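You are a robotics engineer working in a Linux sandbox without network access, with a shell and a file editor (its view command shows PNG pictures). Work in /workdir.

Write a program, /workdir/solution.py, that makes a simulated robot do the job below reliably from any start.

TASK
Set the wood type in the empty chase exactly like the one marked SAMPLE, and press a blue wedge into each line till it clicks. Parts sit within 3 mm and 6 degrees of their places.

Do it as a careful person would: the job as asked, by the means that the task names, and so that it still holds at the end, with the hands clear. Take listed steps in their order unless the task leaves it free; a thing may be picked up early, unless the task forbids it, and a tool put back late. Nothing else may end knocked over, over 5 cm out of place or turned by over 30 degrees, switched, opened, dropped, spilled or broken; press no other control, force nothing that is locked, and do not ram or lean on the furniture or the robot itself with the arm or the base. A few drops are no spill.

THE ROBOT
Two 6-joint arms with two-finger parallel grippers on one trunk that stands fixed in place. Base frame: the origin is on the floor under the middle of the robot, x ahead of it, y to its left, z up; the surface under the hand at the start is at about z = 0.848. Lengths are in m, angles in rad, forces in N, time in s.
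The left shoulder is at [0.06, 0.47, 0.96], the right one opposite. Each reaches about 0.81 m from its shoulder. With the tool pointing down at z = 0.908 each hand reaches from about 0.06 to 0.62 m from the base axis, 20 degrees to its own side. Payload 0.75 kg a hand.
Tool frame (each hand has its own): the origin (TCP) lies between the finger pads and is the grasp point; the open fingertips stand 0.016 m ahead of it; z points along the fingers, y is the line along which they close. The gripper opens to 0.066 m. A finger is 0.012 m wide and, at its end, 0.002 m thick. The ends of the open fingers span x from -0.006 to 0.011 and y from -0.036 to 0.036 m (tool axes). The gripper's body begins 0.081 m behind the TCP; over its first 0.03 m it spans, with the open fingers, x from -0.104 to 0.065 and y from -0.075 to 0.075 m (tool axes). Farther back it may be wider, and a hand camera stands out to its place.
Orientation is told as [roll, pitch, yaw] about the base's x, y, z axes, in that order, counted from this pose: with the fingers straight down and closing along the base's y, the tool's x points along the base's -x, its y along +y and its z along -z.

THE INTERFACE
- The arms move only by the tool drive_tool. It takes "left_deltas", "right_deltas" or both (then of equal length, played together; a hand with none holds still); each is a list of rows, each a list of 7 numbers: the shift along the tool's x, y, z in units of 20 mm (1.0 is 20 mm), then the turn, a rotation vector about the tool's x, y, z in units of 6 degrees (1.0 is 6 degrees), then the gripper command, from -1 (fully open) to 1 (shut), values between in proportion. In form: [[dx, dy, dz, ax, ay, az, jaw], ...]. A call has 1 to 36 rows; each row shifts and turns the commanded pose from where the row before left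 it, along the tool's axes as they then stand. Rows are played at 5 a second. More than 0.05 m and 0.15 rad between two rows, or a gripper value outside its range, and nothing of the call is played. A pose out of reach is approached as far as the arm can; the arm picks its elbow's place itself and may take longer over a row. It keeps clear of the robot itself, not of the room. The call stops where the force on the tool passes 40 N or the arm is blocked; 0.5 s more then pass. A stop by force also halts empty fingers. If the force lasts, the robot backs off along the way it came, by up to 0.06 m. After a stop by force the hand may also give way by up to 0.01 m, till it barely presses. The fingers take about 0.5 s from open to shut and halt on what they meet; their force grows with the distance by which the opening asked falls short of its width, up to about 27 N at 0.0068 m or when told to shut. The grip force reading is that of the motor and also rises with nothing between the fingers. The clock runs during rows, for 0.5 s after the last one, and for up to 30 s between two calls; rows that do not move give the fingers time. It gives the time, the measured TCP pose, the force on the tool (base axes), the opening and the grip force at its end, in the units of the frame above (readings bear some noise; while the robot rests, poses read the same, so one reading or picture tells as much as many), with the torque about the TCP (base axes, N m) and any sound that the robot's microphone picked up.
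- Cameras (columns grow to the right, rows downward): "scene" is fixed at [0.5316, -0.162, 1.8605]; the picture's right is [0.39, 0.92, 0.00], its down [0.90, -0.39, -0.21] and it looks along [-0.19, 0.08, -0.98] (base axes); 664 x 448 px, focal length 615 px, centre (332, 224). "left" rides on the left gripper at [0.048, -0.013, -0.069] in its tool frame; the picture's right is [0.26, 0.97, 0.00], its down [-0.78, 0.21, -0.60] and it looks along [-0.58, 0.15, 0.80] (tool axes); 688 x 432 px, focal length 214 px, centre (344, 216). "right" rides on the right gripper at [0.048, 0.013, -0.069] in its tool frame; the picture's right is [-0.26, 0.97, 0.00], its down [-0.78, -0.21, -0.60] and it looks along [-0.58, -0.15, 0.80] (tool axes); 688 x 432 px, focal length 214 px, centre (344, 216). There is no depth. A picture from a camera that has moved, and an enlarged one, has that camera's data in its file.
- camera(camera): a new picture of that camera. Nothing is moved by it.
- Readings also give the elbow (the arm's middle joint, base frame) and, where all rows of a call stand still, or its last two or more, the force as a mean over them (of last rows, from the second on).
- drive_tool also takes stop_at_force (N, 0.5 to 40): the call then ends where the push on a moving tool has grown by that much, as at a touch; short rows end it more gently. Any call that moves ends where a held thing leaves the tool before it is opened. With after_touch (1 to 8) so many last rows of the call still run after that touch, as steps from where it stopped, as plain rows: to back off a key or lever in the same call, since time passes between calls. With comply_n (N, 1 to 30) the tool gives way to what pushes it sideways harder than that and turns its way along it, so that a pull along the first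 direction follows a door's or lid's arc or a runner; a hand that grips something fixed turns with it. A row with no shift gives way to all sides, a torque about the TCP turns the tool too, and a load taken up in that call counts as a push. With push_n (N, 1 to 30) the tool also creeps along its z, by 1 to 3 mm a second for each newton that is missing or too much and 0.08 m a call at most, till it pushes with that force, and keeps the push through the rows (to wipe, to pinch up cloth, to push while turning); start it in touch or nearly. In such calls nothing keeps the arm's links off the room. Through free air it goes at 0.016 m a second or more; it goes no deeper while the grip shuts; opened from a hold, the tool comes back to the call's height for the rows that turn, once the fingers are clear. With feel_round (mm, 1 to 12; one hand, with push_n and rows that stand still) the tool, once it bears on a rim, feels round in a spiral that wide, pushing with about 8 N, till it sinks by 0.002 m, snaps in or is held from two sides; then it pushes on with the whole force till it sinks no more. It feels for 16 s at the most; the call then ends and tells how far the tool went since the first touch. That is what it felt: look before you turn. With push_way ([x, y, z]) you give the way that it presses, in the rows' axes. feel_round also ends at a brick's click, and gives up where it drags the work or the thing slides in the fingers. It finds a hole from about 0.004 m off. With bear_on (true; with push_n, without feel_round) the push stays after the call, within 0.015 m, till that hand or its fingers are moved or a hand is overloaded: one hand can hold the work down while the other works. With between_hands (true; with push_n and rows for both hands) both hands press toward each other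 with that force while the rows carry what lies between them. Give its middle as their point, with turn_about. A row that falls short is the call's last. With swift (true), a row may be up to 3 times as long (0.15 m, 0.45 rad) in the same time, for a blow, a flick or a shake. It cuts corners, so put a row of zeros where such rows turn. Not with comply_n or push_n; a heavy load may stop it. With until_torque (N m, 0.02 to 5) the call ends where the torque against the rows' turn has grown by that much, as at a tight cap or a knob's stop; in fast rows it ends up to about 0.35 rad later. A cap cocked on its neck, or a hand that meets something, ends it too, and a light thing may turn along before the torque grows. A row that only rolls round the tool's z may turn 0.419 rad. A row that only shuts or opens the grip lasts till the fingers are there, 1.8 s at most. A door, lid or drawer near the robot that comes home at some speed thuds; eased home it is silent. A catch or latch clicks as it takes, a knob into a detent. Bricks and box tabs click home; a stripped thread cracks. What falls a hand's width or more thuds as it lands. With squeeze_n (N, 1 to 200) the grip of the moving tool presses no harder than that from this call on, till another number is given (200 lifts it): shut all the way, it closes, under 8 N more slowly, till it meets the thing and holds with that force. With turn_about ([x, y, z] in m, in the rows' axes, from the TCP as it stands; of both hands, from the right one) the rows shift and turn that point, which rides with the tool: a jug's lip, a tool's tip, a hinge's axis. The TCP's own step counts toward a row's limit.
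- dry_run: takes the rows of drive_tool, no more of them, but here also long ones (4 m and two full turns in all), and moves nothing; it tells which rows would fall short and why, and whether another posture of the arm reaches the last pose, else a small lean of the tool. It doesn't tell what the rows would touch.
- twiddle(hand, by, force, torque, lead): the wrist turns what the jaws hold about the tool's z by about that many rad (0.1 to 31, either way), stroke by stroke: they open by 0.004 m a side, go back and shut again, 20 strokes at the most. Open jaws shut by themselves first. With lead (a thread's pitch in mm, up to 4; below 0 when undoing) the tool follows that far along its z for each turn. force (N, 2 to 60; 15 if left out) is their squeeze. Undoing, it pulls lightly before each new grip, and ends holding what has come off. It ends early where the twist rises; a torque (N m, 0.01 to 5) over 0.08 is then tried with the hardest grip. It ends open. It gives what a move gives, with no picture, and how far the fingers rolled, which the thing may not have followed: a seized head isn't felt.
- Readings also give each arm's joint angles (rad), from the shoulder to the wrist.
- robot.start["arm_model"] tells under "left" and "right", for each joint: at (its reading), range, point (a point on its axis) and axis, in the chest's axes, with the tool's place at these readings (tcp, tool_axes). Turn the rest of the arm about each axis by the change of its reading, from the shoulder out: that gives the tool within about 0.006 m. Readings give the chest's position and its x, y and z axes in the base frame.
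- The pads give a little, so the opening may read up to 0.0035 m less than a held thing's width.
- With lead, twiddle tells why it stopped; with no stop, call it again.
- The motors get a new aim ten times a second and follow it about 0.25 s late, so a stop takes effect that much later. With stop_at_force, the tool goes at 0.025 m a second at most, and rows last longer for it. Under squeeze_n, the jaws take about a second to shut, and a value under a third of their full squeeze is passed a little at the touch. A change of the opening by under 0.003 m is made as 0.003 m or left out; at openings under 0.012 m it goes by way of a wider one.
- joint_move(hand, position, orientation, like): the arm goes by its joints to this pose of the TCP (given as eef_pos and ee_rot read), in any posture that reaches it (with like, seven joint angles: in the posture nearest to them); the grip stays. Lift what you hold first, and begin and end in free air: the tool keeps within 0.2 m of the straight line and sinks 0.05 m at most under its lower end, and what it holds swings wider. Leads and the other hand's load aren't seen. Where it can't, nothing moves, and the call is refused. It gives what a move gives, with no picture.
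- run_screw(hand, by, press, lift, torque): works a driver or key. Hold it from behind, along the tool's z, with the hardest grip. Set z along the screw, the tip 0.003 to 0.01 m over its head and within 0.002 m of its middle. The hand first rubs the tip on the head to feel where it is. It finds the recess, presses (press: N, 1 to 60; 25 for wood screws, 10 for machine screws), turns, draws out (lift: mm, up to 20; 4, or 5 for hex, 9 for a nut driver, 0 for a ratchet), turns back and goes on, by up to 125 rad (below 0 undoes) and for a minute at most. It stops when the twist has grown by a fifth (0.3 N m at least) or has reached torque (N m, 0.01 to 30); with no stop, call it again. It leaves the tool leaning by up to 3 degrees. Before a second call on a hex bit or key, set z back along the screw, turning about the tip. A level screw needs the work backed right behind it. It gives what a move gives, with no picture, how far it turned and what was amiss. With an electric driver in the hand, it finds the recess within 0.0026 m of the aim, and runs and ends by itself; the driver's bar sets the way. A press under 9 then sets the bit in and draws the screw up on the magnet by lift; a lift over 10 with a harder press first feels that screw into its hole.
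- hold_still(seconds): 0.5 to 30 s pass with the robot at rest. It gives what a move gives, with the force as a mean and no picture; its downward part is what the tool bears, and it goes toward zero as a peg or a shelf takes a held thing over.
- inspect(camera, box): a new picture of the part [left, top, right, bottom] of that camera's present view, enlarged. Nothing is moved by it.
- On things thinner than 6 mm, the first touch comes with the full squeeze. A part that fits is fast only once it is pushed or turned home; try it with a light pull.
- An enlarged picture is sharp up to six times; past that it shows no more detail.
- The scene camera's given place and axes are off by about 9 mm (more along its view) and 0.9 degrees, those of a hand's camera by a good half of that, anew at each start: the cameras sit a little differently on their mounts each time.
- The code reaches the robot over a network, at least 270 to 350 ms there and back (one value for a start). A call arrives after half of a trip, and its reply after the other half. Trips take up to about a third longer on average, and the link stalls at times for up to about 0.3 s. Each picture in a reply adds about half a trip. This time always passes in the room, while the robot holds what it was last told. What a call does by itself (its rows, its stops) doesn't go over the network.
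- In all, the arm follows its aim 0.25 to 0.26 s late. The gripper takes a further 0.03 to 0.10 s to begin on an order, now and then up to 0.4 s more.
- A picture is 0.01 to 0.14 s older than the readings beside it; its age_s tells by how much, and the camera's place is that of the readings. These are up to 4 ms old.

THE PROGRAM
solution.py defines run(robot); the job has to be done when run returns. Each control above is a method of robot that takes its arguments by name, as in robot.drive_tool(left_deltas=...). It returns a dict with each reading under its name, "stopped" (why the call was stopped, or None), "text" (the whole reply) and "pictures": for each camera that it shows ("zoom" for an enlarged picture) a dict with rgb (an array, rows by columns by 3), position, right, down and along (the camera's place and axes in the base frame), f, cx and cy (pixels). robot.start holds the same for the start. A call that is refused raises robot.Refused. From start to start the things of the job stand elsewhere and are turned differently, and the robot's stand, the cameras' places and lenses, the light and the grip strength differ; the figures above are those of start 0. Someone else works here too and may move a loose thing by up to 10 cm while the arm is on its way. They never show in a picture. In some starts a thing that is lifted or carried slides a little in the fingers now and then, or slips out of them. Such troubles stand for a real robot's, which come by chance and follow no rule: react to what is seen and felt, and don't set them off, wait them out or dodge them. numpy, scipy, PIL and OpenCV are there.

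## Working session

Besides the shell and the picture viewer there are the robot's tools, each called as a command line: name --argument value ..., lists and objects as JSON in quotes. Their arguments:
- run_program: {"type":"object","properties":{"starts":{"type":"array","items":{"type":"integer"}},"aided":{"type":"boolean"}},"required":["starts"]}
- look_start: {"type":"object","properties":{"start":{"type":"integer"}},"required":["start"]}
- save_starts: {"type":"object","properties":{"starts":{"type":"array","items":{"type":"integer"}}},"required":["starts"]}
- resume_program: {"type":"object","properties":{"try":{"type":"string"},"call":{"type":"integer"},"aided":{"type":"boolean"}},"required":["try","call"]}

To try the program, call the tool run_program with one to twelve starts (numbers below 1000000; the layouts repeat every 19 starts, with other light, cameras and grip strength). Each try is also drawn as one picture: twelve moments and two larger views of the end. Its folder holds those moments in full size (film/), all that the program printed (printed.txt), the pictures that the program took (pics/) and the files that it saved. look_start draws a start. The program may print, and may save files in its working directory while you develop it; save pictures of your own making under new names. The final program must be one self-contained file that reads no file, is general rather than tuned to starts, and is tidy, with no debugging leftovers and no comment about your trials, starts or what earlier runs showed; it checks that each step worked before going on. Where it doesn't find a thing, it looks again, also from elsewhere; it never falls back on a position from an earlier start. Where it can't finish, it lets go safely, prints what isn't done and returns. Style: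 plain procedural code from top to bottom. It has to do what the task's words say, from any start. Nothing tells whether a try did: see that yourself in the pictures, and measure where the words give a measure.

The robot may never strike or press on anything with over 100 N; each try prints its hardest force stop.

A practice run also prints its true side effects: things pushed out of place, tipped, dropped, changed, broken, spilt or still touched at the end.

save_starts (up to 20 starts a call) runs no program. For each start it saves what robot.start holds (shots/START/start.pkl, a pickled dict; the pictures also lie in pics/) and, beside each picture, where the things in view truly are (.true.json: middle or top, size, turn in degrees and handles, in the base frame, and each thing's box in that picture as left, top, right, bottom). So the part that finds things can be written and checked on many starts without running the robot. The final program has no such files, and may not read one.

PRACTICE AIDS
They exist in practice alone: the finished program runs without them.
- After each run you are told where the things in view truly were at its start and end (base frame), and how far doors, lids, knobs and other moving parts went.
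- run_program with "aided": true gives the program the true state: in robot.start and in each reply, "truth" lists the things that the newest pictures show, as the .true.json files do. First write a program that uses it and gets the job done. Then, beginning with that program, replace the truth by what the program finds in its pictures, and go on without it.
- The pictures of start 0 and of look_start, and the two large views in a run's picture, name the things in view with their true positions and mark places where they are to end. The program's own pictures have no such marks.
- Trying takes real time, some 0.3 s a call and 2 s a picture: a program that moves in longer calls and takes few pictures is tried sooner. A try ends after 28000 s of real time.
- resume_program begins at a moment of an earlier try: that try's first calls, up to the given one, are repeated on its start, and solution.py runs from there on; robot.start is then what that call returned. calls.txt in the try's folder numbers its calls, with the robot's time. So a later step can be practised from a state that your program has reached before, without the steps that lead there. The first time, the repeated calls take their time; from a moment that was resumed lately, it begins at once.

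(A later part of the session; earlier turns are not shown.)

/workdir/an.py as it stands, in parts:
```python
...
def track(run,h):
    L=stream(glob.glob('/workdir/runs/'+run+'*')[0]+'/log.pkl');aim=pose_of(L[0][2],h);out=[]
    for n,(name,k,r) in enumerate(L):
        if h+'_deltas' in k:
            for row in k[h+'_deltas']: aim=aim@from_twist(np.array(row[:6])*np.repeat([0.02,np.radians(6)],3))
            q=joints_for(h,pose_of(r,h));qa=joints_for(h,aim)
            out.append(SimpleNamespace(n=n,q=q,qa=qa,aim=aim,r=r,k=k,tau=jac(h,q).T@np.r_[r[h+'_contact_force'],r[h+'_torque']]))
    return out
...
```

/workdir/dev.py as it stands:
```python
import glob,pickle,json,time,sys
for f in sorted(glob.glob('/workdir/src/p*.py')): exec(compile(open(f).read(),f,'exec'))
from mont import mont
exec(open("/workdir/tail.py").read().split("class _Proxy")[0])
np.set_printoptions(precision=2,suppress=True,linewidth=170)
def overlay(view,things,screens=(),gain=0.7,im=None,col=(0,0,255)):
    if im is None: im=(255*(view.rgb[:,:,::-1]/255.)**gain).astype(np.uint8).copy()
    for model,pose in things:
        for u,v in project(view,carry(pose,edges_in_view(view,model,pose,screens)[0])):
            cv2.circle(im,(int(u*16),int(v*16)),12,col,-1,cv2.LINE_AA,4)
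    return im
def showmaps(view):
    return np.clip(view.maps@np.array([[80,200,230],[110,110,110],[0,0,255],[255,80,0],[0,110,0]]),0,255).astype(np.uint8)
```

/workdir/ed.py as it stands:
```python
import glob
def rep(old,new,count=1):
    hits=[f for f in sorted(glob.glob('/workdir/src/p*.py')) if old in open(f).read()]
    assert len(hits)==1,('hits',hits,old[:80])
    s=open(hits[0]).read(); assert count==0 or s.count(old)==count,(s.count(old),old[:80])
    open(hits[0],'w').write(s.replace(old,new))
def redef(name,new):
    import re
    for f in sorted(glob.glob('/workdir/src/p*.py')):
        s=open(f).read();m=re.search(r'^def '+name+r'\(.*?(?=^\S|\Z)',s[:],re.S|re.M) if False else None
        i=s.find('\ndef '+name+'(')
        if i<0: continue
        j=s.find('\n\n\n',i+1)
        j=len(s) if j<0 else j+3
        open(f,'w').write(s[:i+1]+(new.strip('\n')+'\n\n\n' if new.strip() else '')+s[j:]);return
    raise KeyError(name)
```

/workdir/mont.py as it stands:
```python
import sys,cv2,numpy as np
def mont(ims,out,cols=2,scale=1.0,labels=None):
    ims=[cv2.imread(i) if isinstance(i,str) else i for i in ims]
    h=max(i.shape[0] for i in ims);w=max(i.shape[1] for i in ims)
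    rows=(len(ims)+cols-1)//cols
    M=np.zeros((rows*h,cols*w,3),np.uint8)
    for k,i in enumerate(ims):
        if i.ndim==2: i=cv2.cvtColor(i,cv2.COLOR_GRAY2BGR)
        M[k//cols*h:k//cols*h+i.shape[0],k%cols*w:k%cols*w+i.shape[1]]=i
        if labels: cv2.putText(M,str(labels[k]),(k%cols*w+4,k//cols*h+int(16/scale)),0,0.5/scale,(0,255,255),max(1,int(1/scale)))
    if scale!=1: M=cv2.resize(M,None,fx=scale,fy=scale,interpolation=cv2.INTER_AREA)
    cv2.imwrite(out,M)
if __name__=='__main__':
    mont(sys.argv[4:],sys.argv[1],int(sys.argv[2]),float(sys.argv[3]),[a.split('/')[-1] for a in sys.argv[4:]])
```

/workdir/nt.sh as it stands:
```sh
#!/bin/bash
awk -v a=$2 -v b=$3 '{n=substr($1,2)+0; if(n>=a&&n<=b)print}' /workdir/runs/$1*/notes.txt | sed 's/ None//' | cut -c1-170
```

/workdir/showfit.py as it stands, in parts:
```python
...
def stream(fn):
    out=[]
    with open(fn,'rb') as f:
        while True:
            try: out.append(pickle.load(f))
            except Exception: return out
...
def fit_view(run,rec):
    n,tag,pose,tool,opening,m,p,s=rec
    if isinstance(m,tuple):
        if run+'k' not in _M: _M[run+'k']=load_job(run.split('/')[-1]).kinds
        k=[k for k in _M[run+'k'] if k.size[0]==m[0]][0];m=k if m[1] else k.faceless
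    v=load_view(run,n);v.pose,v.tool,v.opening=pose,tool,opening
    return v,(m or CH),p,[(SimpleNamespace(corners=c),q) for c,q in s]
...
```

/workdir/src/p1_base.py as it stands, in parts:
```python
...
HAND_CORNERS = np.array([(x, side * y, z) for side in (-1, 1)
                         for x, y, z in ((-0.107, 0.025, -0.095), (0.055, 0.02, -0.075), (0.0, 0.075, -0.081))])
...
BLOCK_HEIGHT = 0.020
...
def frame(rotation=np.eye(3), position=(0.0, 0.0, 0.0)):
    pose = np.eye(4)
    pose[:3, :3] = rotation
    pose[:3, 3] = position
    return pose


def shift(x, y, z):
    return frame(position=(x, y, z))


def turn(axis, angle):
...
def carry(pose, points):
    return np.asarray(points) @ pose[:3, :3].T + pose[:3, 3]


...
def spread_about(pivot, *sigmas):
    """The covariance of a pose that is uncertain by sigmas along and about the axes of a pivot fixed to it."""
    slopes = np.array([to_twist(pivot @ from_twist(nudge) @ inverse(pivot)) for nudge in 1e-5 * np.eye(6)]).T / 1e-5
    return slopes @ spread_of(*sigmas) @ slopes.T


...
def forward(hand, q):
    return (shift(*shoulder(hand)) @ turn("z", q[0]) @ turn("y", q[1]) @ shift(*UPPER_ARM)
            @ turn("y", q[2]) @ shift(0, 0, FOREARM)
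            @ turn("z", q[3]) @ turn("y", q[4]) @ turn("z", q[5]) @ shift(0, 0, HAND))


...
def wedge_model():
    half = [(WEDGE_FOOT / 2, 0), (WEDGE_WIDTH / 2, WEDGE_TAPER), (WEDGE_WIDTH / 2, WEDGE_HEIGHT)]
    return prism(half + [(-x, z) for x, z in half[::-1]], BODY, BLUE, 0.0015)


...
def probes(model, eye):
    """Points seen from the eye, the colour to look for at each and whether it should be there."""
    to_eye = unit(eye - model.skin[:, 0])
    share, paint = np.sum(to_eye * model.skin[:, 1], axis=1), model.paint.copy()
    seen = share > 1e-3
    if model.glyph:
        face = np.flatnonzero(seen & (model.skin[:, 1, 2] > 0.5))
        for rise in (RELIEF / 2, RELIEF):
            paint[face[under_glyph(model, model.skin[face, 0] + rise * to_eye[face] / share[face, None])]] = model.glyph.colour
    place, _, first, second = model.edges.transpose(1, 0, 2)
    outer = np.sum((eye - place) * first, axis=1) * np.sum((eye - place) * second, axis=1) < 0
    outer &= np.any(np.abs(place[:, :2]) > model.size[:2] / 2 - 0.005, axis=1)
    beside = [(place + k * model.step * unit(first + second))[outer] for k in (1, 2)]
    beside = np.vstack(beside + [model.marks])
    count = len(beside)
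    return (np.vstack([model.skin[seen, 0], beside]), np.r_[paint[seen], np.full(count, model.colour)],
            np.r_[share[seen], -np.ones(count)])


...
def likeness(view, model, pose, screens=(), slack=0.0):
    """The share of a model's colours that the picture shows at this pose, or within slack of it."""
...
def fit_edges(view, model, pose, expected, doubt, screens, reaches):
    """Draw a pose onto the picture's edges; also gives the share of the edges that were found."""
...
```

View /workdir/v/f.png

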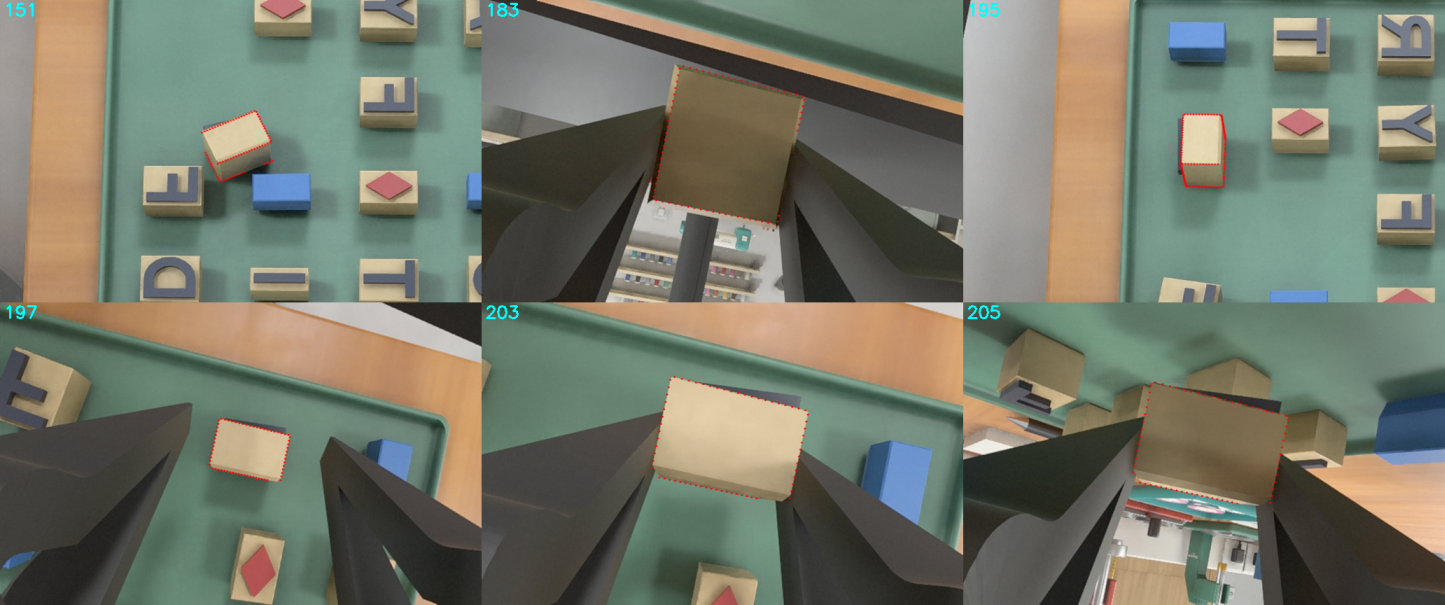

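```bash
cd /workdir && ./nt.sh 019_start13 295 2000 | grep -E "STEP|SETBACK|INJECT|!!|UNSOUND|RETRY" | sed 's/cost//;s/tilt//' | cut -c1-135 | head -100
```

```text
#312 STEP left 30.59 [290.3 57.0] [301.6 90.5]  24.03  [34.5 -49.3] False [0.0 -0.0 -1.0] [1.0 0.0 -0.1]
#339 STEP left 30.59 [283.7 90.7] [290.0 81.3]  2.30  [36.7 -49.3] False [-1.0 -0.0 -0.0] [-0.1 0.0 1.0]
#358 STEP left 30.59 [295.0 82.3] [300.3 71.1]  24.03  [35.6 -49.3] False [0.0 0.0 -1.0] [-1.0 0.0 -0.1]
#380 STEP left 30.59 [282.6 70.0] [291.2 82.7]  2.30  [36.6 -49.3] False [-1.0 -0.0 -0.0] [-0.1 0.0 1.0]
#400 STEP left 30.59 [291.8 77.6] [302.0 90.5]  24.03  [34.4 -49.3] False [0.0 -0.0 -1.0] [1.0 0.0 -0.1]
#423 STEP left 30.59 [283.8 89.9] [307.6 60.9]  2.30  [36.6 -49.3] False [-1.0 -0.0 -0.0] [-0.1 0.0 1.0]
#442 STEP left 30.59 [313.8 60.9] [300.5 81.0]  24.03  [36.9 -49.3] False [0.0 0.0 -1.0] [-1.0 0.0 -0.1]
#464 STEP left 30.59 [282.5 80.3] [291.6 71.8]  2.30  [36.2 -49.3] False [-1.0 -0.0 -0.0] [-0.1 0.0 1.0]
#484 STEP left 30.59 [287.8 69.5] [301.0 81.0]  24.03  [37.0 -49.3] False [0.0 0.0 -1.0] [-1.0 0.0 -0.1]
#505 STEP left 30.59 [284.3 80.0] [300.4 61.7]  2.30  [36.8 -49.3] False [-1.0 -0.0 -0.0] [-0.1 0.0 1.0]
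#525 STEP left 30.59 [297.3 59.9] [300.3 71.0]  24.03  [36.8 -49.3] False [0.0 0.0 -1.0] [-1.0 0.0 -0.1]
#546 STEP left 30.59 [284.5 70.1] [291.6 72.3]  2.30  [36.7 -49.3] False [-1.0 -0.0 -0.0] [-0.1 0.0 1.0]
#566 STEP left 30.59 [289.5 68.3] [299.2 61.4]  24.03  [32.4 -49.3] False [0.0 0.0 -1.0] [1.0 0.0 -0.1]
#588 STEP left 30.59 [281.7 59.8] [289.8 72.4]  2.30  [36.7 -49.3] False [-1.0 -0.0 -0.0] [-0.1 0.0 1.0]
#607 STEP left 30.59 [295.8 69.0] [301.9 100.2]  24.03  [33.2 -49.3] False [0.0 -0.0 -1.0] [1.0 0.0 -0.1]
#629 STEP left 30.59 [282.1 98.9] [289.8 63.2]  2.30  [36.3 -49.3] False [-1.0 -0.0 -0.0] [-0.1 0.0 1.0]
#650 STEP left 30.59 [291.2 58.0] [301.0 80.9]  24.03  [34.5 -49.3] False [0.0 -0.0 -1.0] [1.0 0.0 -0.1]
#672 STEP left 30.59 [283.1 81.9] [292.0 81.8]  2.30  [36.6 -49.3] False [-1.0 -0.0 -0.0] [-0.1 0.0 1.0]
#692 STEP left 30.59 [287.8 79.8] [300.6 71.0]  24.03  [36.7 -49.3] False [0.0 0.0 -1.0] [-1.0 0.0 -0.1]
#713 STEP left 30.59 [284.8 70.7] [290.2 72.6]  2.30  [36.7 -49.3] False [-1.0 -0.0 -0.0] [-0.1 0.0 1.0]
#733 STEP left 30.59 [290.7 66.7] [302.3 99.9]  24.03  [34.9 -49.3] False [0.0 -0.0 -1.0] [1.0 0.0 -0.1]
#756 STEP left 30.59 [284.2 100.2] [300.1 61.4]  2.30  [36.3 -49.3] False [-1.0 -0.0 -0.0] [-0.1 0.0 1.0]
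#776 STEP left 30.59 [297.3 60.0] [301.9 90.3]  24.03  [36.7 -49.3] False [0.0 0.0 -1.0] [-1.0 0.0 -0.1]
#797 STEP left 30.59 [284.0 89.3] [289.6 71.0]  2.30  [36.7 -49.3] False [-1.0 -0.0 -0.0] [-0.1 0.0 1.0]
#816 STEP left 30.59 [293.1 74.2] [300.6 71.2]  24.03  [32.6 -49.3] False [0.0 0.0 -1.0] [1.0 0.0 -0.1]
#838 STEP left 30.59 [302.6 69.5] [299.8 61.3]  2.30  [33.7 -49.3] False [-1.0 0.0 0.0] [-0.1 0.0 1.0]
#859 STEP left 30.59 [462.3 93.6] [355.4 47.6]  1.21  [15.0 15.0] False [0.0 0.0 1.0] [0.0 0.0 1.0]
#878 STEP right 30.59 [356.4 47.0] [425.5 -245.5]  0.07  [20.0 20.0] True [0.0 0.0 1.0] [-0.0 -0.0 1.0]
#901 STEP right 23.03 [287.5 -0.4] [431.1 -219.1]  0.00  [15.0 15.0] True [0.0 -0.0 1.0] [-0.0 0.0 1.0]
#909 INJECT 23.03 [429.0 -218.0 951.2]
#911 SETBACK a part slipped out of the fingers
#916 STEP right 23.03 [440.7 -213.0] [285.6 2.7]  4.48  [30.7 -49.3] False [0.0 1.0 0.1] [0.0 0.1 1.0]
#925 SETBACK the hand did not get to its place
#931 STEP right 23.03 [421.6 -208.8] [285.6 1.8]  5.52  [32.3 -47.4] False [-0.0 1.0 -0.0] [0.0 0.2 1.0]
#953 STEP right 23.03 [409.3 45.3] [431.1 -219.1]  1.02  [25.0 25.0] True [0.0 -0.0 1.0] [-0.0 0.0 1.0]
#978 STEP right 23.73 [395.0 -61.9] [435.9 -196.1]  0.00  [15.0 15.0] True [-0.0 0.0 1.0] [-0.0 0.0 1.0]
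#1001 STEP right 18.89 [399.0 -8.6] [361.5 -295.5]  0.00  [15.0 15.0] True [-0.0 -0.0 1.0] [-0.0 0.0 1.0]
#1024 STEP right 23.03 [283.6 7.0] [365.8 -274.8]  0.84  [5.0 5.0] True [0.0 0.0 1.0] [-0.0 0.0 1.0]
#1033 INJECT 23.03 [368.6 -271.1 952.2]
#1035 SETBACK a part slipped out of the fingers
#1040 STEP right 23.03 [370.2 -266.7] [459.4 49.3]  2.00  [32.8 -49.3] False [-0.1 1.0 0.0] [0.0 0.1 1.0]
#1059 UNSOUND [-4.7 -0.1 -0.0 -0.0 -0.0 -0.9] 18.89 0.92
#1062 STEP right 18.89 [362.8 -290.9] [396.8 -42.3]  1.79  [10.0 10.0] False [0.0 0.0 1.0] [0.0 0.0 1.0]
#1084 STEP left 23.03 [451.4 44.5] [296.0 6.6]  24.65  [33.6 -49.3] False [-0.0 0.0 -1.0] [-1.0 0.0 -0.1]
#1104 STEP left 23.03 [281.2 -5.5] [461.4 70.1]  2.31  [36.6 -49.3] False [-1.0 -0.0 -0.0] [-0.1 0.0 1.0]
#1118 !! stopped in row 3 (left hand): the force on the tool passed its limit at 57 N (the readings are from after the stop); the comma
#1118 SETBACK stopped in row 3 (left hand): the force on the tool passed its limit at 57 N (th
#1125 STEP left 23.03 [463.9 68.7] [332.7 108.5]  25.05  [33.5 -49.3] False [-0.0 0.0 -1.0] [-1.0 0.0 -0.1]
#1149 STEP left 23.03 [315.6 108.0] [451.4 41.9]  2.35  [36.9 -49.3] False [-1.0 -0.0 -0.0] [-0.1 0.0 1.0]
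#1168 STEP left 23.03 [451.4 39.2] [333.0 108.5]  24.65  [35.5 -49.3] False [0.0 0.0 -1.0] [-1.0 0.0 -0.1]
#1189 STEP left 23.03 [316.2 108.9] [420.7 33.8]  3.13  [36.9 -49.3] False [-1.0 -0.0 -0.0] [-0.1 0.0 1.0]
#1207 STEP left 23.03 [426.0 34.3] [296.4 6.5]  24.79  [33.7 -49.3] False [-0.0 0.0 -1.0] [-1.0 0.0 -0.1]
#1229 STEP left 23.03 [283.2 2.8] [382.9 35.9]  2.48  [36.9 -49.3] False [-1.0 -0.0 -0.0] [-0.1 0.0 1.0]
#1247 STEP left 23.03 [387.8 37.7] [400.3 42.3]  25.38  [33.5 -49.3] False [-0.0 -0.0 -1.0] [-1.0 0.0 -0.1]
#1268 STEP left 23.03 [402.5 40.2] [429.9 33.1]  3.15  [37.0 -49.3] False [-1.0 0.0 -0.0] [-0.1 0.0 1.0]
#1292 STEP right 18.89 [395.1 -41.8] [361.1 -295.4]  1.08  [10.0 10.0] True [-0.0 -0.0 1.0] [0.0 0.0 1.0]
#1318 STEP left 23.03 [433.7 34.6] [286.4 4.2]  1.03  [15.0 15.0] False [-0.0 -0.0 1.0] [0.0 0.0 1.0]
#1329 INJECT 23.03 [406.0 30.5 952.0]
#1331 SETBACK a part slipped out of the fingers
#1336 STEP right 23.03 [391.6 18.6] [400.4 14.7]  2.00  [34.8 -49.3] False [-0.0 1.0 0.0] [0.0 0.1 1.0]
#1356 STEP left 23.03 [401.8 16.0] [296.1 6.2]  24.59  [34.2 -49.3] False [-0.0 0.0 -1.0] [-1.0 0.0 -0.1]
#1378 STEP left 23.03 [280.4 0.8] [421.8 34.5]  2.30  [36.5 -49.3] False [-1.0 -0.0 -0.0] [-0.1 0.0 1.0]
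#1400 STEP left 23.03 [420.8 31.3] [409.7 41.8]  24.75  [35.1 -49.3] False [0.0 0.0 -1.0] [-1.0 0.0 -0.1]
#1420 STEP left 23.03 [413.4 42.9] [440.0 42.5]  2.30  [37.5 -49.3] False [-1.0 0.0 -0.0] [-0.1 0.0 1.0]
#1442 STEP left 23.03 [442.7 40.8] [286.6 4.3]  1.03  [15.0 15.0] False [-0.0 -0.0 1.0] [0.0 0.0 1.0]
#1462 STEP right 23.03 [289.1 5.5] [365.4 -274.7]  0.00  [15.0 15.0] True [-0.0 -0.0 1.0] [-0.0 -0.0 1.0]
#1483 STEP left 30.59 [466.1 146.5] [286.7 4.2]  1.03  [15.0 15.0] False [-0.0 0.0 1.0] [0.0 0.0 1.0]
#1491 INJECT 30.59 [334.6 47.6 951.0]
#1493 SETBACK a part slipped out of the fingers
#1498 STEP right 30.59 [350.8 80.6] [449.4 41.2]  2.92  [36.9 -49.3] False [-1.0 0.0 -0.0] [-0.1 0.0 1.0]
#1518 STEP left 30.59 [454.0 43.8] [397.5 -33.0]  1.10  [20.0 20.0] False [-0.0 -0.0 1.0] [0.0 0.0 1.0]
#1539 STEP right 30.59 [400.2 -33.1] [371.1 -248.3]  0.00  [15.0 15.0] True [0.0 -0.0 1.0] [0.0 -0.0 1.0]
#1563 STEP right 12.89 [339.3 -57.9] [375.7 -226.9]  0.00  [15.0 15.0] True [0.0 -0.0 1.0] [0.0 0.0 1.0]
#1584 STEP left 29.00 [410.7 150.8] [367.3 -60.0]  1.00  [15.0 15.0] False [-0.0 -0.0 1.0] [0.0 0.0 1.0]
#1602 STEP right 29.00 [368.7 -58.2] [380.1 -206.2]  0.00  [15.0 15.0] True [-0.0 -0.0 1.0] [0.0 0.0 1.0]
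#1623 STEP left 18.89 [379.8 97.9] [367.3 -60.0]  1.30  [15.0 15.0] False [0.0 -0.0 1.0] [0.0 0.0 1.0]
#1646 STEP right 18.89 [369.6 -59.9] [385.2 -182.6]  0.00  [15.0 15.0] True [-0.0 -0.0 1.0] [0.0 0.0 1.0]
#1656 INJECT 18.89 [368.6 -97.6 951.2]
#1658 SETBACK a part slipped out of the fingers
#1664 STEP right 18.89 [417.6 -294.4] [375.5 -65.6]  25.44  [27.4 -49.3] False [0.2 0.1 -1.0] [0.0 1.0 -0.1]
#1667 SETBACK a thing is not where it was last seen
#1673 STEP right 18.89 [417.1 -294.5] [375.7 -65.6]  25.55  [36.8 -49.3] False [0.1 0.0 -1.0] [0.0 -1.0 -0.1]
#1675 SETBACK a thing is not where it was last seen
#1680 STEP right 18.89 [417.6 -294.5] [375.5 -65.6]  25.49  [27.4 -49.3] False [-0.2 -0.1 -1.0] [0.0 -1.0 -0.1]
#1683 SETBACK a thing is not where it was last seen
#1692 STEP left 18.89 [289.0 -34.6] [366.9 81.3]  26.18  [30.0 -47.4] False [0.4 0.0 -0.9] [0.0 -1.0 -0.2]
#1694 SETBACK a thing is not where it was last seen
#1703 STEP right 18.89 [397.1 -124.5] [403.7 42.5]  5.20  [37.4 -42.4] False [-1.0 0.0 -0.0] [-0.2 0.0 1.0]
#1705 SETBACK a thing is not where it was last seen
#1711 STEP right 18.89 [417.2 -294.5] [383.2 -68.2]  25.44  [31.4 -49.3] False [0.1 0.1 -1.0] [0.0 1.0 -0.1]
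#1714 SETBACK a thing is not where it was last seen
#1726 STEP left 18.89 [289.0 -34.1] [350.3 99.5]  25.06  [34.2 -49.3] False [0.4 0.0 -0.9] [0.0 -1.0 -0.1]
#1728 SETBACK a thing is not where it was last seen
```

```bash
cd /workdir && ./nt.sh 019_start13 1104 1125 | cut -c1-200; ./nt.sh 019_start13 1656 1706 | grep -v check | cut -c1-150; python3 showfit.py 019_start13 1660 1664 1667 1692 1703 1705
```

```text
#1104 identify 23.03 [281.2 -5.5 892.5] -141.88 [-1.0 -0.0 -0.0] [78.7 99.2]
#1104 survey 14 missing 0
#1104 STEP left 23.03 [281.2 -5.5] [461.4 70.1] cost 2.31 tilt [36.6 -49.3] False [-1.0 -0.0 -0.0] [-0.1 0.0 1.0]
#1106 ASTRAY left 23.03 blur 2.69 [-0.6 0.6 -1.2 1.4 -2.0 -29.1] 0.96
#1109 at grasp [0.6 0.7 -1.3 -1.9 2.0 7.5]
#1110 shut 29.20 30.00 32.90
#1112 held left 23.03 [-1.8 -0.2 0.4 0.6 3.8 -6.3] 0.94
#1114 held left 23.03 [-0.0 -0.2 0.2 2.0 4.7 -6.5] 0.95
#1116 put 3.00 [-0.8 -1.2 0.3 2.3 -2.6 -9.7] (-1.40 1.60 7.00)
#1118 !! stopped in row 3 (left hand): the force on the tool passed its limit at 57 N (the readings are from after the stop); the commanded pose is now the measured one (
#1118 SETBACK stopped in row 3 (left hand): the force on the tool passed its limit at 57 N (th
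#1121 chase [375.1 -230.7 876.3] -102.20 0.98
#1121 check [-0.1 0.3 -0.0 -0.0 -0.0 -3.7] 26.97 0.98
#1121 check [-0.4 0.3 0.0 0.0 0.0 0.3] 29.00 0.98
#1121 check [-0.5 0.1 0.0 -0.0 0.0 -5.4] 30.59 0.97
#1121 check [-0.5 0.0 -0.0 -0.0 -0.0 6.3] 23.03 0.98
#1121 check [-0.8 0.2 0.0 -0.0 0.0 -4.2] 23.73 0.96
#1122 DOUBT 18.89 0.40 0.43
#1122 DOUBT 24.85 0.62 0.70
#1123 identify 18.89 [379.8 97.9 880.3] -83.26 [0.0 -0.0 1.0] [94.9 94.9]
#1124 identify 24.85 [414.8 100.9 880.3] -107.64 [-0.0 -0.0 1.0] [97.6 97.6]
#1125 identify 23.03 [463.9 68.7 900.6] -17.17 [-0.0 0.0 -1.0] [79.6 99.5]
#1125 survey 14 missing 0
#1125 STEP left 23.03 [463.9 68.7] [332.7 108.5] cost 25.05 tilt [33.5 -49.3] False [-0.0 0.0 -1.0] [-1.0 0.0 -0.1]
#1656 INJECT 18.89 [368.6 -97.6 951.2]
#1658 SETBACK a part slipped out of the fingers
#1661 chase [374.8 -230.6 876.2] -102.19 0.97
#1663 identify 18.89 [384.6 -186.0 901.9] 84.04 [-0.1 0.0 1.0] [60.5 80.7]
#1664 identify 18.89 [417.6 -294.4 925.3] -101.32 [0.2 0.1 -1.0] [75.0 86.8]
#1664 survey 9 missing 0
#1664 STEP right 18.89 [417.6 -294.4] [375.5 -65.6] cost 25.44 tilt [27.4 -49.3] False [0.2 0.1 -1.0] [0.0 1.0 -0.1]
#1667 ASTRAY right 18.89 blur 2.22 [-5.8 -1.6 20.0 -113.4 164.2 3.3] 0.55
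#1667 ASTRAY right 18.89 blur 2.22 [-5.8 -1.6 20.0 -113.4 164.2 3.3] 0.55
#1667 SETBACK a thing is not where it was last seen
#1671 chase [374.8 -230.6 876.2] -102.19 0.97
#1673 identify 18.89 [417.1 -294.5 923.9] -101.82 [0.1 0.0 -1.0] [71.6 89.1]
#1673 survey 9 missing 0
#1673 STEP right 18.89 [417.1 -294.5] [375.7 -65.6] cost 25.55 tilt [36.8 -49.3] False [0.1 0.0 -1.0] [0.0 -1.0 -0.1]
#1675 ASTRAY right 18.89 blur 4.43 [1.6 2.0 10.8 342.8 33.5 -16.9] 0.72
#1675 ASTRAY right 18.89 blur 4.43 [2.5 2.0 12.8 307.5 -117.2 26.4] 0.69
#1675 SETBACK a thing is not where it was last seen
#1678 chase [374.8 -230.6 876.2] -102.18 0.97
#1680 identify 18.89 [417.6 -294.5 925.1] 78.64 [-0.2 -0.1 -1.0] [67.8 87.1]
#1680 survey 9 missing 0
#1680 STEP right 18.89 [417.6 -294.5] [375.5 -65.6] cost 25.49 tilt [27.4 -49.3] False [-0.2 -0.1 -1.0] [0.0 -1.0 -0.1]
#1683 ASTRAY right 18.89 blur 5.69 [-3.4 -0.1 1.2 4.9 25.3 33.0] 0.63
#1683 ASTRAY right 18.89 blur 5.69 [-3.4 -0.1 1.2 4.9 25.3 33.0] 0.63
#1683 SETBACK a thing is not where it was last seen
#1687 chase [374.8 -230.6 876.2] -102.19 0.97
#1688 survey 8 missing 1
#1691 identify 18.89 [289.0 -34.6 920.0] -96.47 [0.4 0.0 -0.9] [62.0 85.8]
#1692 STEP left 18.89 [289.0 -34.6] [366.9 81.3] cost 26.18 tilt [30.0 -47.4] False [0.4 0.0 -0.9] [0.0 -1.0 -0.2]
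#1694 ASTRAY left 18.89 blur 2.58 [3.0 3.6 24.8 131.1 -78.3 -42.6] 0.67
#1694 ASTRAY left 18.89 blur 2.58 [7.4 0.6 1.6 -20.8 -65.5 -53.2] 0.66
#1694 SETBACK a thing is not where it was last seen
#1697 chase [374.8 -230.6 876.2] -102.20 0.97
#1698 survey 8 missing 1
#1701 identify 18.89 [301.9 197.8 895.3] -3.65 [0.0 1.0 0.2] [54.8 65.9]
#1702 identify 18.89 [397.1 -124.5 896.8] 61.93 [-1.0 0.0 -0.0] [56.3 96.9]
#1703 STEP right 18.89 [397.1 -124.5] [403.7 42.5] cost 5.20 tilt [37.4 -42.4] False [-1.0 0.0 -0.0] [-0.2 0.0 1.0]
#1705 ASTRAY right 18.89 blur 6.78 [-1.4 0.4 -2.0 -0.7 6.6 -7.0] 0.76
#1705 SETBACK a thing is not where it was last seen
```

View /workdir/v/f.png

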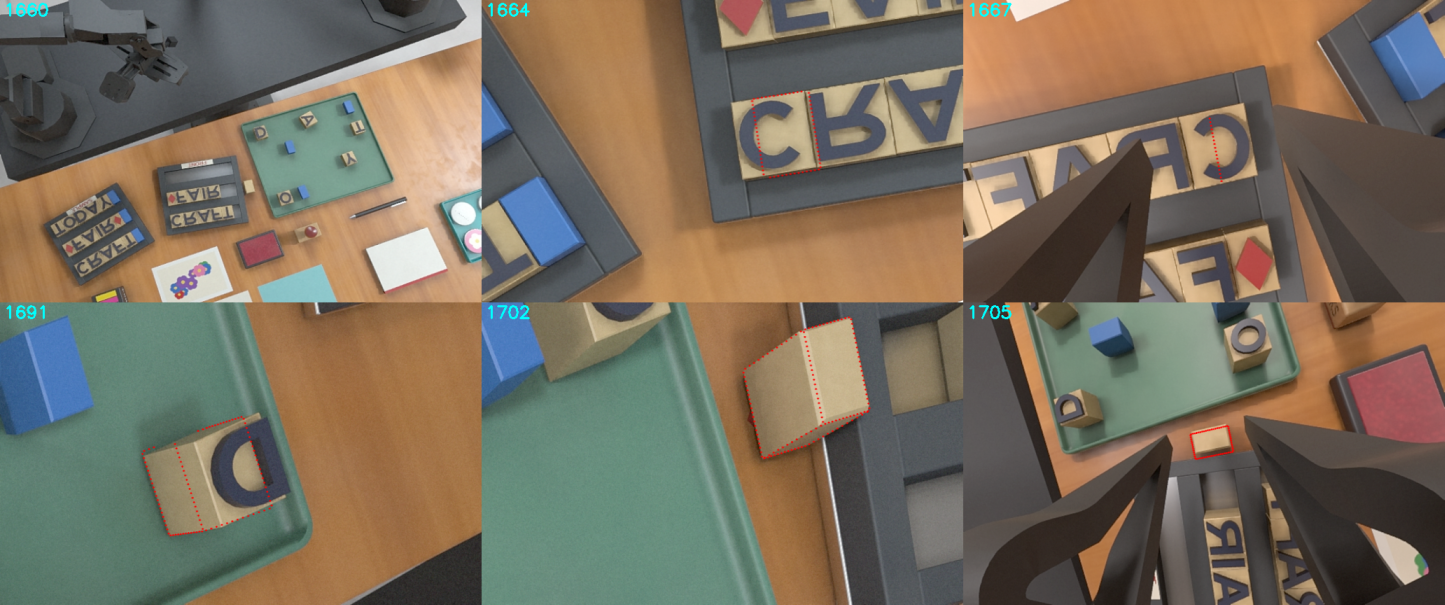

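```bash
cd /workdir && cat > /tmp/q.py <<'E'
exec(open('/workdir/an.py').read())
np.set_printoptions(precision=2,suppress=True,linewidth=170)
for s in track('019_start13','left'):
    if 1112<s.n<1121:
        T=forward('left',s.q)
        print(s.n,s.q,(s.qa-s.q),T[:3,3]*1e3,s.r['left_contact_force'],s.tau, len(s.k['left_deltas']))
        print('   corners',np.round(carry(T,HAND_CORNERS)*1e3).tolist())
        if s.n==1118: print(s.r['text'][:500])
E
python3 /tmp/q.py; python3 showfit.py 019_start13 1103 1114 1122 1125
```

```text
1113 [-0.9   0.37  1.82  1.24  0.43 -1.62] [-0.    0.    0.03  0.03  0.   -0.03] [458.2  94.1 920.1] [0.3, -2.5, 2.9] [-0.61 -1.52 -1.6   0.3  -0.06  0.05] 19
   corners [[446.0, 78.0, 1064.0], [364.0, 106.0, 926.0], [375.0, 46.0, 974.0], [463.0, 125.0, 1062.0], [377.0, 144.0, 924.0], [424.0, 188.0, 968.0]]
1115 [-0.91  0.42  1.84  1.42  0.42 -1.82] [-0.    0.    0.02  0.03  0.   -0.02] [456.2  94.2 891.8] [0.8, -2.0, 4.2] [-0.27 -2.32 -2.09  0.29  0.09 -0.05] 7
   corners [[444.0, 77.0, 1035.0], [362.0, 106.0, 897.0], [373.0, 45.0, 945.0], [460.0, 124.0, 1034.0], [375.0, 143.0, 896.0], [422.0, 187.0, 940.0]]
1116 [-0.91  0.44  1.85  1.5   0.42 -1.89] [ 0.    0.01  0.02  0.02  0.   -0.02] [457.8  93.3 885. ] [-1.4, 1.6, 7.0] [ 0.11 -3.66 -1.87  0.27  0.39 -0.05] 4
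   corners [[444.0, 77.0, 1029.0], [363.0, 105.0, 889.0], [374.0, 45.0, 938.0], [460.0, 124.0, 1027.0], [377.0, 143.0, 888.0], [423.0, 186.0, 933.0]]
1117 [-0.91  0.44  1.84  1.51  0.43 -1.91] [ 0.01  0.    0.02  0.01 -0.   -0.01] [457.9  92.9 884. ] [-0.1, -1.1, 6.2] [-0.29 -3.21 -2.27  0.27  0.22 -0.05] 2
   corners [[444.0, 76.0, 1028.0], [364.0, 104.0, 888.0], [374.0, 44.0, 937.0], [460.0, 124.0, 1026.0], [377.0, 142.0, 887.0], [423.0, 186.0, 932.0]]
1118 [-0.91  0.43  1.84  1.48  0.43 -1.89] [ 0.   -0.1  -0.01 -0.17  0.02  0.2 ] [458.5  92.9 892.3] [-2.1, 3.2, 4.0] [ 0.32 -1.92 -0.26  0.    0.25 -0.04] 6
   corners [[444.0, 78.0, 1036.0], [364.0, 104.0, 896.0], [375.0, 44.0, 946.0], [460.0, 126.0, 1034.0], [377.0, 142.0, 894.0], [423.0, 186.0, 939.0]]
t: 2224.8
left_eef_pos: [0.4585, 0.0929, 0.8923]
left_ee_rot: [-0.075, -0.907, -0.265]
left_contact_force: [-2.1, 3.2, 4.0]
left_torque: [-0.13, 0.15, -0.16]
left_width: 0.0421
left_gripper_force: 0.0
left_joint angles: [0.908, 0.428, 0.0, 1.845, -1.487, 0.424, 1.894]
left_elbow: [0.1702, 0.3289, 1.2079]
right_eef_pos: [0.1356, -0.204, 1.0175]
right_ee_rot: [-0.025, 0.005, -0.983]
right_contact_force: [0.4, 1.7, 1.7]
right_torque: [-0.18, 0.12, -0.02]
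right_width: 0.0418
right_gripper_force: 0.1
1119 [ 0.48 -0.27  2.01  0.06  1.37 -1.15] [ 0.03 -0.01 -0.13 -0.02  0.12  0.05] [ 303.3  609.4 1015.7] [-8.0, -5.1, -6.1] [-0.09  0.83  3.85 -0.19  1.58 -0.06] 29
   corners [[323.0, 711.0, 1118.0], [325.0, 550.0, 1087.0], [378.0, 607.0, 1097.0], [273.0, 708.0, 1118.0], [285.0, 549.0, 1087.0], [228.0, 600.0, 1096.0]]
```

View /workdir/v/f.png

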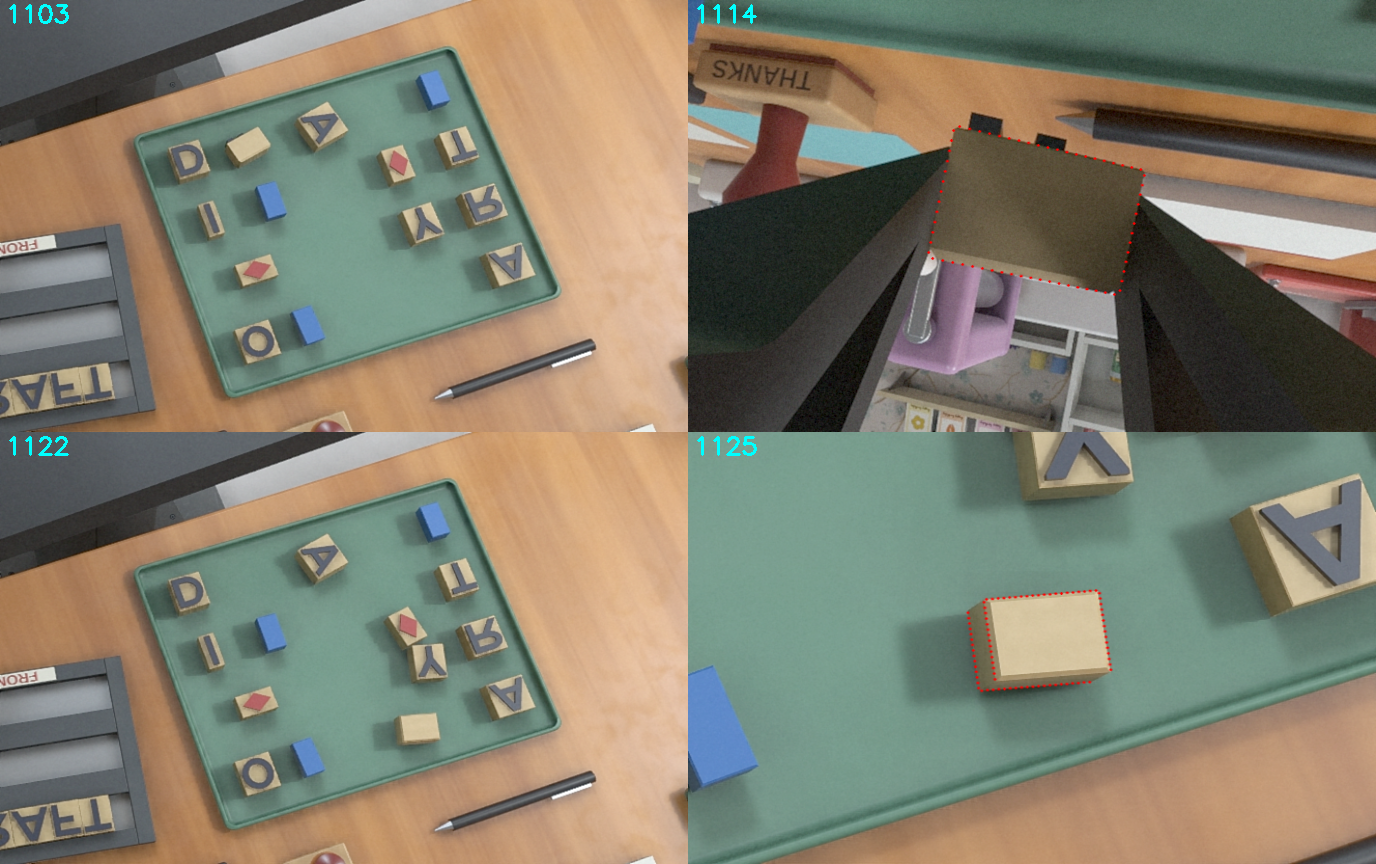

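```bash
cd /workdir && cp -r src src_v3 && cat dev.py | head -30 && python3 - <<'E'
from ed import *
rep('''    if model.glyph:
        face =''','''    if model.glyph:
        over = model.skin[:, 0, 2:] - BLOCK_HEIGHT
        passing = model.skin[:, 0] + to_eye * over / np.maximum(-to_eye[:, 2:], 1e-6)
        seen &= (over[:, 0] < 1e-6) | np.any(np.abs(passing[:, :2]) > model.size[:2] / 2, axis=1)
        face =''')
E
cat > t10.py <<'E'
exec(open('/workdir/an.py').read())
np.set_printoptions(precision=1,suppress=True,linewidth=170)
def flips(model,pose): return [pose @ shift(*model.middle) @ half @ shift(*-model.middle) for half in (frame(), turn("z", np.pi), turn("x", np.pi), turn("y", np.pi))]
for run in sorted(glob.glob('/workdir/runs/01[5-9]*')):
    R=[r for r in stream(run+'/fits.pkl')]
    I=[r for r in R if r[1]=='identify']
    for k,r in enumerate(I):
        if abs(r[6][2,2])<0.3 and isinstance(r[5],tuple):
            nxt=[x for x in I[k+1:] if x[5][0]==r[5][0]]
            try: v,m,p,s=fit_view(run,r)
            except Exception as e: continue
            out=nxt[0][6][2,2] if nxt else 0
            a=np.array([likeness(v,m.kind,f,s) for f in flips(m,p)]);b=np.array([likeness(v,m,f,s) for f in flips(m,p)])
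            print(run[-11:],r[0],'%.0f'%(m.size[0]*1e3),'outcome %.0f'%out,a*100,b*100,'%.1f %.1f'%(100*(a[:2].max()-a[2:].max()),100*(b[:2].max()-b[2:].max())))
E
python3 t10.py
```

```text
import glob,pickle,json,time,sys
for f in sorted(glob.glob('/workdir/src/p*.py')): exec(compile(open(f).read(),f,'exec'))
from mont import mont
exec(open("/workdir/tail.py").read().split("class _Proxy")[0])
np.set_printoptions(precision=2,suppress=True,linewidth=170)
def overlay(view,things,screens=(),gain=0.7,im=None,col=(0,0,255)):
    if im is None: im=(255*(view.rgb[:,:,::-1]/255.)**gain).astype(np.uint8).copy()
    for model,pose in things:
        for u,v in project(view,carry(pose,edges_in_view(view,model,pose,screens)[0])):
            cv2.circle(im,(int(u*16),int(v*16)),12,col,-1,cv2.LINE_AA,4)
    return im
def showmaps(view):
    return np.clip(view.maps@np.array([[80,200,230],[110,110,110],[0,0,255],[255,80,0],[0,110,0]]),0,255).astype(np.uint8)
/019_start1 150 31 outcome -1 [89.5 90.3 91.8 93.2] [93.  93.2 91.8 93.2] -2.9 0.0
/019_start1 190 31 outcome -1 [84.2 84.2 87.9 87.9] [87.4 87.3 87.9 87.9] -3.7 -0.6
/019_start1 229 31 outcome 1 [88.  88.2 84.  84.4] [88.  88.2 86.9 87.2] 3.8 1.0
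/019_start1 386 20 outcome 1 [94.6 94.6 90.8 90.9] [94.6 94.6 93.7 93.7] 3.7 0.8
/019_start1 530 14 outcome 1 [97.4 97.4 94.3 93.9] [97.4 97.4 95.9 95.6] 3.1 1.4
/019_start1 632 20 outcome 1 [98.1 98.1 94.7 94.7] [98.1 98.1 95.  95. ] 3.4 3.1
/019_start1 733 29 outcome 1 [99.  99.  93.3 93.3] [99.  99.  93.8 93.8] 5.7 5.2
/019_start1 788 27 outcome 1 [96.  95.9 91.  91.1] [96.  95.9 91.7 91.9] 4.8 4.1
019_start13 154 31 outcome -1 [92.5 92.9 97.6 97.1] [96.6 96.8 97.6 97.1] -4.7 -0.8
019_start13 199 31 outcome -1 [92.4 92.3 97.3 98.1] [96.8 96.9 97.3 98.1] -5.7 -1.2
019_start13 245 31 outcome -1 [93.6 93.4 97.6 97.2] [97.4 97.2 97.6 97.2] -4.0 -0.2
019_start13 291 31 outcome -1 [92.5 92.5 97.6 97.4] [96.8 96.8 97.6 97.4] -5.1 -0.8
019_start13 339 31 outcome -1 [93.  93.  97.4 97. ] [97.1 97.1 97.4 97. ] -4.3 -0.2
019_start13 380 31 outcome -1 [92.1 92.1 96.7 97.4] [96.6 96.6 96.7 97.4] -5.3 -0.8
019_start13 423 31 outcome -1 [92.5 92.6 96.7 97.5] [96.8 96.8 96.7 97.5] -4.9 -0.7
019_start13 464 31 outcome -1 [92.8 92.7 97.4 97. ] [97.  96.9 97.4 97. ] -4.6 -0.4
019_start13 505 31 outcome -1 [92.9 92.8 97.6 97.3] [97.1 97.  97.6 97.3] -4.7 -0.5
019_start13 546 31 outcome -1 [92.9 92.8 97.3 97.1] [96.9 96.9 97.3 97.1] -4.4 -0.4
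019_start13 588 31 outcome -1 [92.7 92.7 96.8 97.4] [97.1 97.  96.8 97.4] -4.8 -0.4
019_start13 629 31 outcome -1 [92.9 92.8 96.8 97.6] [97.1 97.1 96.8 97.6] -4.8 -0.6
019_start13 672 31 outcome -1 [92.4 92.2 96.8 97.4] [96.9 96.6 96.8 97.4] -5.0 -0.5
019_start13 713 31 outcome -1 [92.8 92.7 96.5 97.2] [97.  97.  96.5 97.2] -4.4 -0.2
019_start13 756 31 outcome -1 [93.4 93.1 96.9 97.6] [97.2 97.  96.9 97.6] -4.1 -0.4
019_start13 797 31 outcome -1 [92.8 92.5 96.8 97.5] [96.9 96.5 96.8 97.5] -4.7 -0.6
019_start13 838 31 outcome 1 [97.1 97.9 92.2 92.2] [97.1 97.9 96.8 96.7] 5.6 1.1
019_start13 916 23 outcome -0 [97.6 97.6 97.6 97.6] [97.6 97.6 97.5 97.5] 0.0 0.0
019_start13 931 23 outcome 1 [98.5 99.  97.1 98.5] [99.1 99.1 97.1 98.5] 0.5 0.7
019_start13 1040 23 outcome -1 [89.6 89.1 89.8 90. ] [90.  90.3 89.8 90. ] -0.4 0.3
019_start13 1104 23 outcome -1 [93.9 95.2 98.6 96.9] [97.9 98.3 98.6 96.9] -3.4 -0.4
019_start13 1149 23 outcome -1 [93.4 95.7 97.7 96.5] [97.8 98.4 97.7 96.5] -2.0 0.7
019_start13 1189 23 outcome -1 [93.2 95.4 97.9 96.6] [97.3 98.3 97.9 96.6] -2.6 0.3
019_start13 1229 23 outcome -1 [93.5 94.5 98.2 96.8] [97.3 97.8 98.2 96.8] -3.6 -0.3
019_start13 1268 23 outcome 1 [98.1 98.  94.4 94.4] [98.1 98.1 94.4 94.4] 3.7 3.7
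019_start13 1336 23 outcome -1 [96.2 94.7 97.7 95.8] [98.3 98.7 97.7 95.8] -1.5 1.0
019_start13 1378 23 outcome -1 [93.7 94.7 98.2 98.7] [97.7 97.9 98.2 98.7] -4.0 -0.7
019_start13 1420 23 outcome 1 [97.6 97.7 93.4 93.5] [97.6 97.7 93.4 93.5] 4.2 4.2
019_start13 1498 31 outcome 1 [91.1 90.7 88.8 89.2] [97.9 98.2 88.8 89.2] 1.9 9.1
019_start13 1701 19 outcome -0 [58.6 58.6 53.5 53.5] [58.6 58.6 53.6 53.6] 5.1 5.0
019_start13 1702 19 outcome 1 [99.8 99.8 79.4 79.5] [99.8 99.8 96.7 96.7] 20.3 3.1
019_start13 1720 19 outcome 0 [78.7 78.7 78.9 78.9] [81.8 81.8 78.9 78.9] -0.2 2.9
019_start13 1724 19 outcome -1 [68.9 68.9 62.8 62.8] [68.9 68.9 62.7 62.7] 6.1 6.2
/019_start5 237 23 outcome 0 [98.6 98.6 98.6 98.4] [98.6 98.6 98.7 98.5] -0.1 -0.1
/019_start5 244 23 outcome -1 [98.6 98.8 98.7 98.7] [98.7 98.9 98.7 98.7] 0.1 0.2
/019_start5 286 23 outcome 1 [98.5 98.4 94.2 94.3] [98.5 98.4 94.8 94.8] 4.2 3.6
/019_start5 423 29 outcome 1 [99.9 99.8 94.6 94.9] [100.  100.   94.6  94.9] 5.0 5.1
/019_start5 723 19 outcome 1 [45.3 45.6 46.1 46. ] [50.8 51.1 46.1 46. ] -0.5 5.0
/019_start5 727 19 outcome 1 [43.6 43.8 44.5 44.5] [52.8 53.1 44.5 44.5] -0.7 8.6
/019_start5 760 19 outcome 1 [68.9 69.2 69.  68.7] [68.9 69.2 69.2 68.9] 0.2 -0.0
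/019_start5 767 19 outcome -1 [37.4 37.5 38.  38. ] [62.8 63.1 38.  38. ] -0.5 25.1
/019_start5 888 16 outcome 1 [99.4 99.4 99.1 99.1] [99.4 99.4 99.1 99.1] 0.3 0.3
/019_start8 151 31 outcome -1 [95.5 96.3 92.5 93.1] [98.4 98.3 92.5 93.1] 3.3 5.3
/019_start8 195 31 outcome -1 [94.2 94.4 98.1 97.9] [96.5 96.7 98.1 97.9] -3.7 -1.4
/019_start8 236 31 outcome -1 [94.7 94.4 97.3 97.6] [97.  96.8 97.3 97.6] -2.9 -0.6
/019_start8 276 31 outcome -1 [94.5 94.5 98.4 98. ] [96.8 96.8 98.4 98. ] -3.9 -1.6
/019_start8 319 31 outcome -1 [94.4 94.3 98.4 98. ] [96.6 96.7 98.4 98. ] -4.1 -1.7
/019_start8 360 31 outcome -0 [93.2 93.4 96.  96.2] [95.6 95.9 96.  96.2] -2.9 -0.3
/019_start8 367 31 outcome 1 [97.8 98.1 93.4 93.2] [97.8 98.1 94.  93.8] 4.6 4.1
```

```bash
cd /workdir && cat > t11.py <<'E'
exec(open('/workdir/an.py').read())
np.set_printoptions(precision=1,suppress=True,linewidth=170)
def flip(model,pose): return pose @ shift(*model.middle) @ turn("x", np.pi) @ shift(*-model.middle)
out={}
for run in sorted(glob.glob('/workdir/runs/01[49]*')):
    for r in stream(run+'/fits.pkl'):
        w=r[5][0] if isinstance(r[5],tuple) else None
        if w is not None and abs(w-0.016)<1e-5:
            try: v,m,p,s=fit_view(run,r)
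            except Exception as e: print(run,e);break
            m=wedge_model()
            d=spread_about(frame(position=m.middle),0.001,0.001,0.001,0.02,0.02,0.02)
            res=[]
            for q in (p,flip(m,p)):
                q,sh=fit_edges(v,m,q,q,d,s,(5,3,2,2));res.append((sh,likeness(v,m,q,s)))
            out.setdefault(r[1],[]).append(np.r_[res[0],np.subtract(*res)]*100)
for k,v in out.items():
    v=np.array(v);print(k,len(v));print(' edge diff',np.sort(v[:,2]));print(' like diff',np.sort(v[:,3]))
E
python3 t11.py
```

```text
identify 31
 edge diff [ 0.   0.   0.   0.   0.   0.   9.4 11.5 14.8 18.8 18.9 20.5 31.  31.9 34.4 35.8 36.9 37.3 38.3 38.7 39.7 41.1 42.3 47.2 48.8 49.7 50.4 51.2 53.1 59.8 63.1]
 like diff [-0.7 -0.3 -0.1 -0.  -0.  -0.  -0.   0.   0.   0.   0.   0.   0.   0.   0.   0.   0.   0.1  0.1  0.1  0.1  0.5  2.3  8.1 10.7 10.8 11.  11.7 16.2 16.9 17.7]
sight 14
 edge diff [16.2 27.1 38.2 41.4 42.3 42.3 44.4 44.8 49.  50.  51.8 53.7 62.5 62.5]
 like diff [ 0.   0.7  0.8  0.9  2.4  2.9  3.4  5.   5.2  5.3  5.3  5.5  6.9 13.9]
held 30
 edge diff [21.7 25.  29.3 33.5 43.1 46.9 47.6 47.8 47.8 48.  48.9 48.9 49.2 51.2 51.2 53.3 53.7 60.  65.9 67.4 71.6 71.6 72.3 72.9 73.4 75.  75.9 75.9 80.2 83. ]
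 like diff [ 0.   0.6  0.6  1.1  1.3  1.6  2.5  3.9  4.6  5.2  6.3  6.4  6.9  7.   7.3  7.5  7.9  8.7 10.  10.5 10.6 10.9 12.  12.7 14.2 14.2 14.9 15.7 16.6 21.5]
ASTRAY 2
 edge diff [19.6 35.6]
 like diff [-0.   0.3]
```

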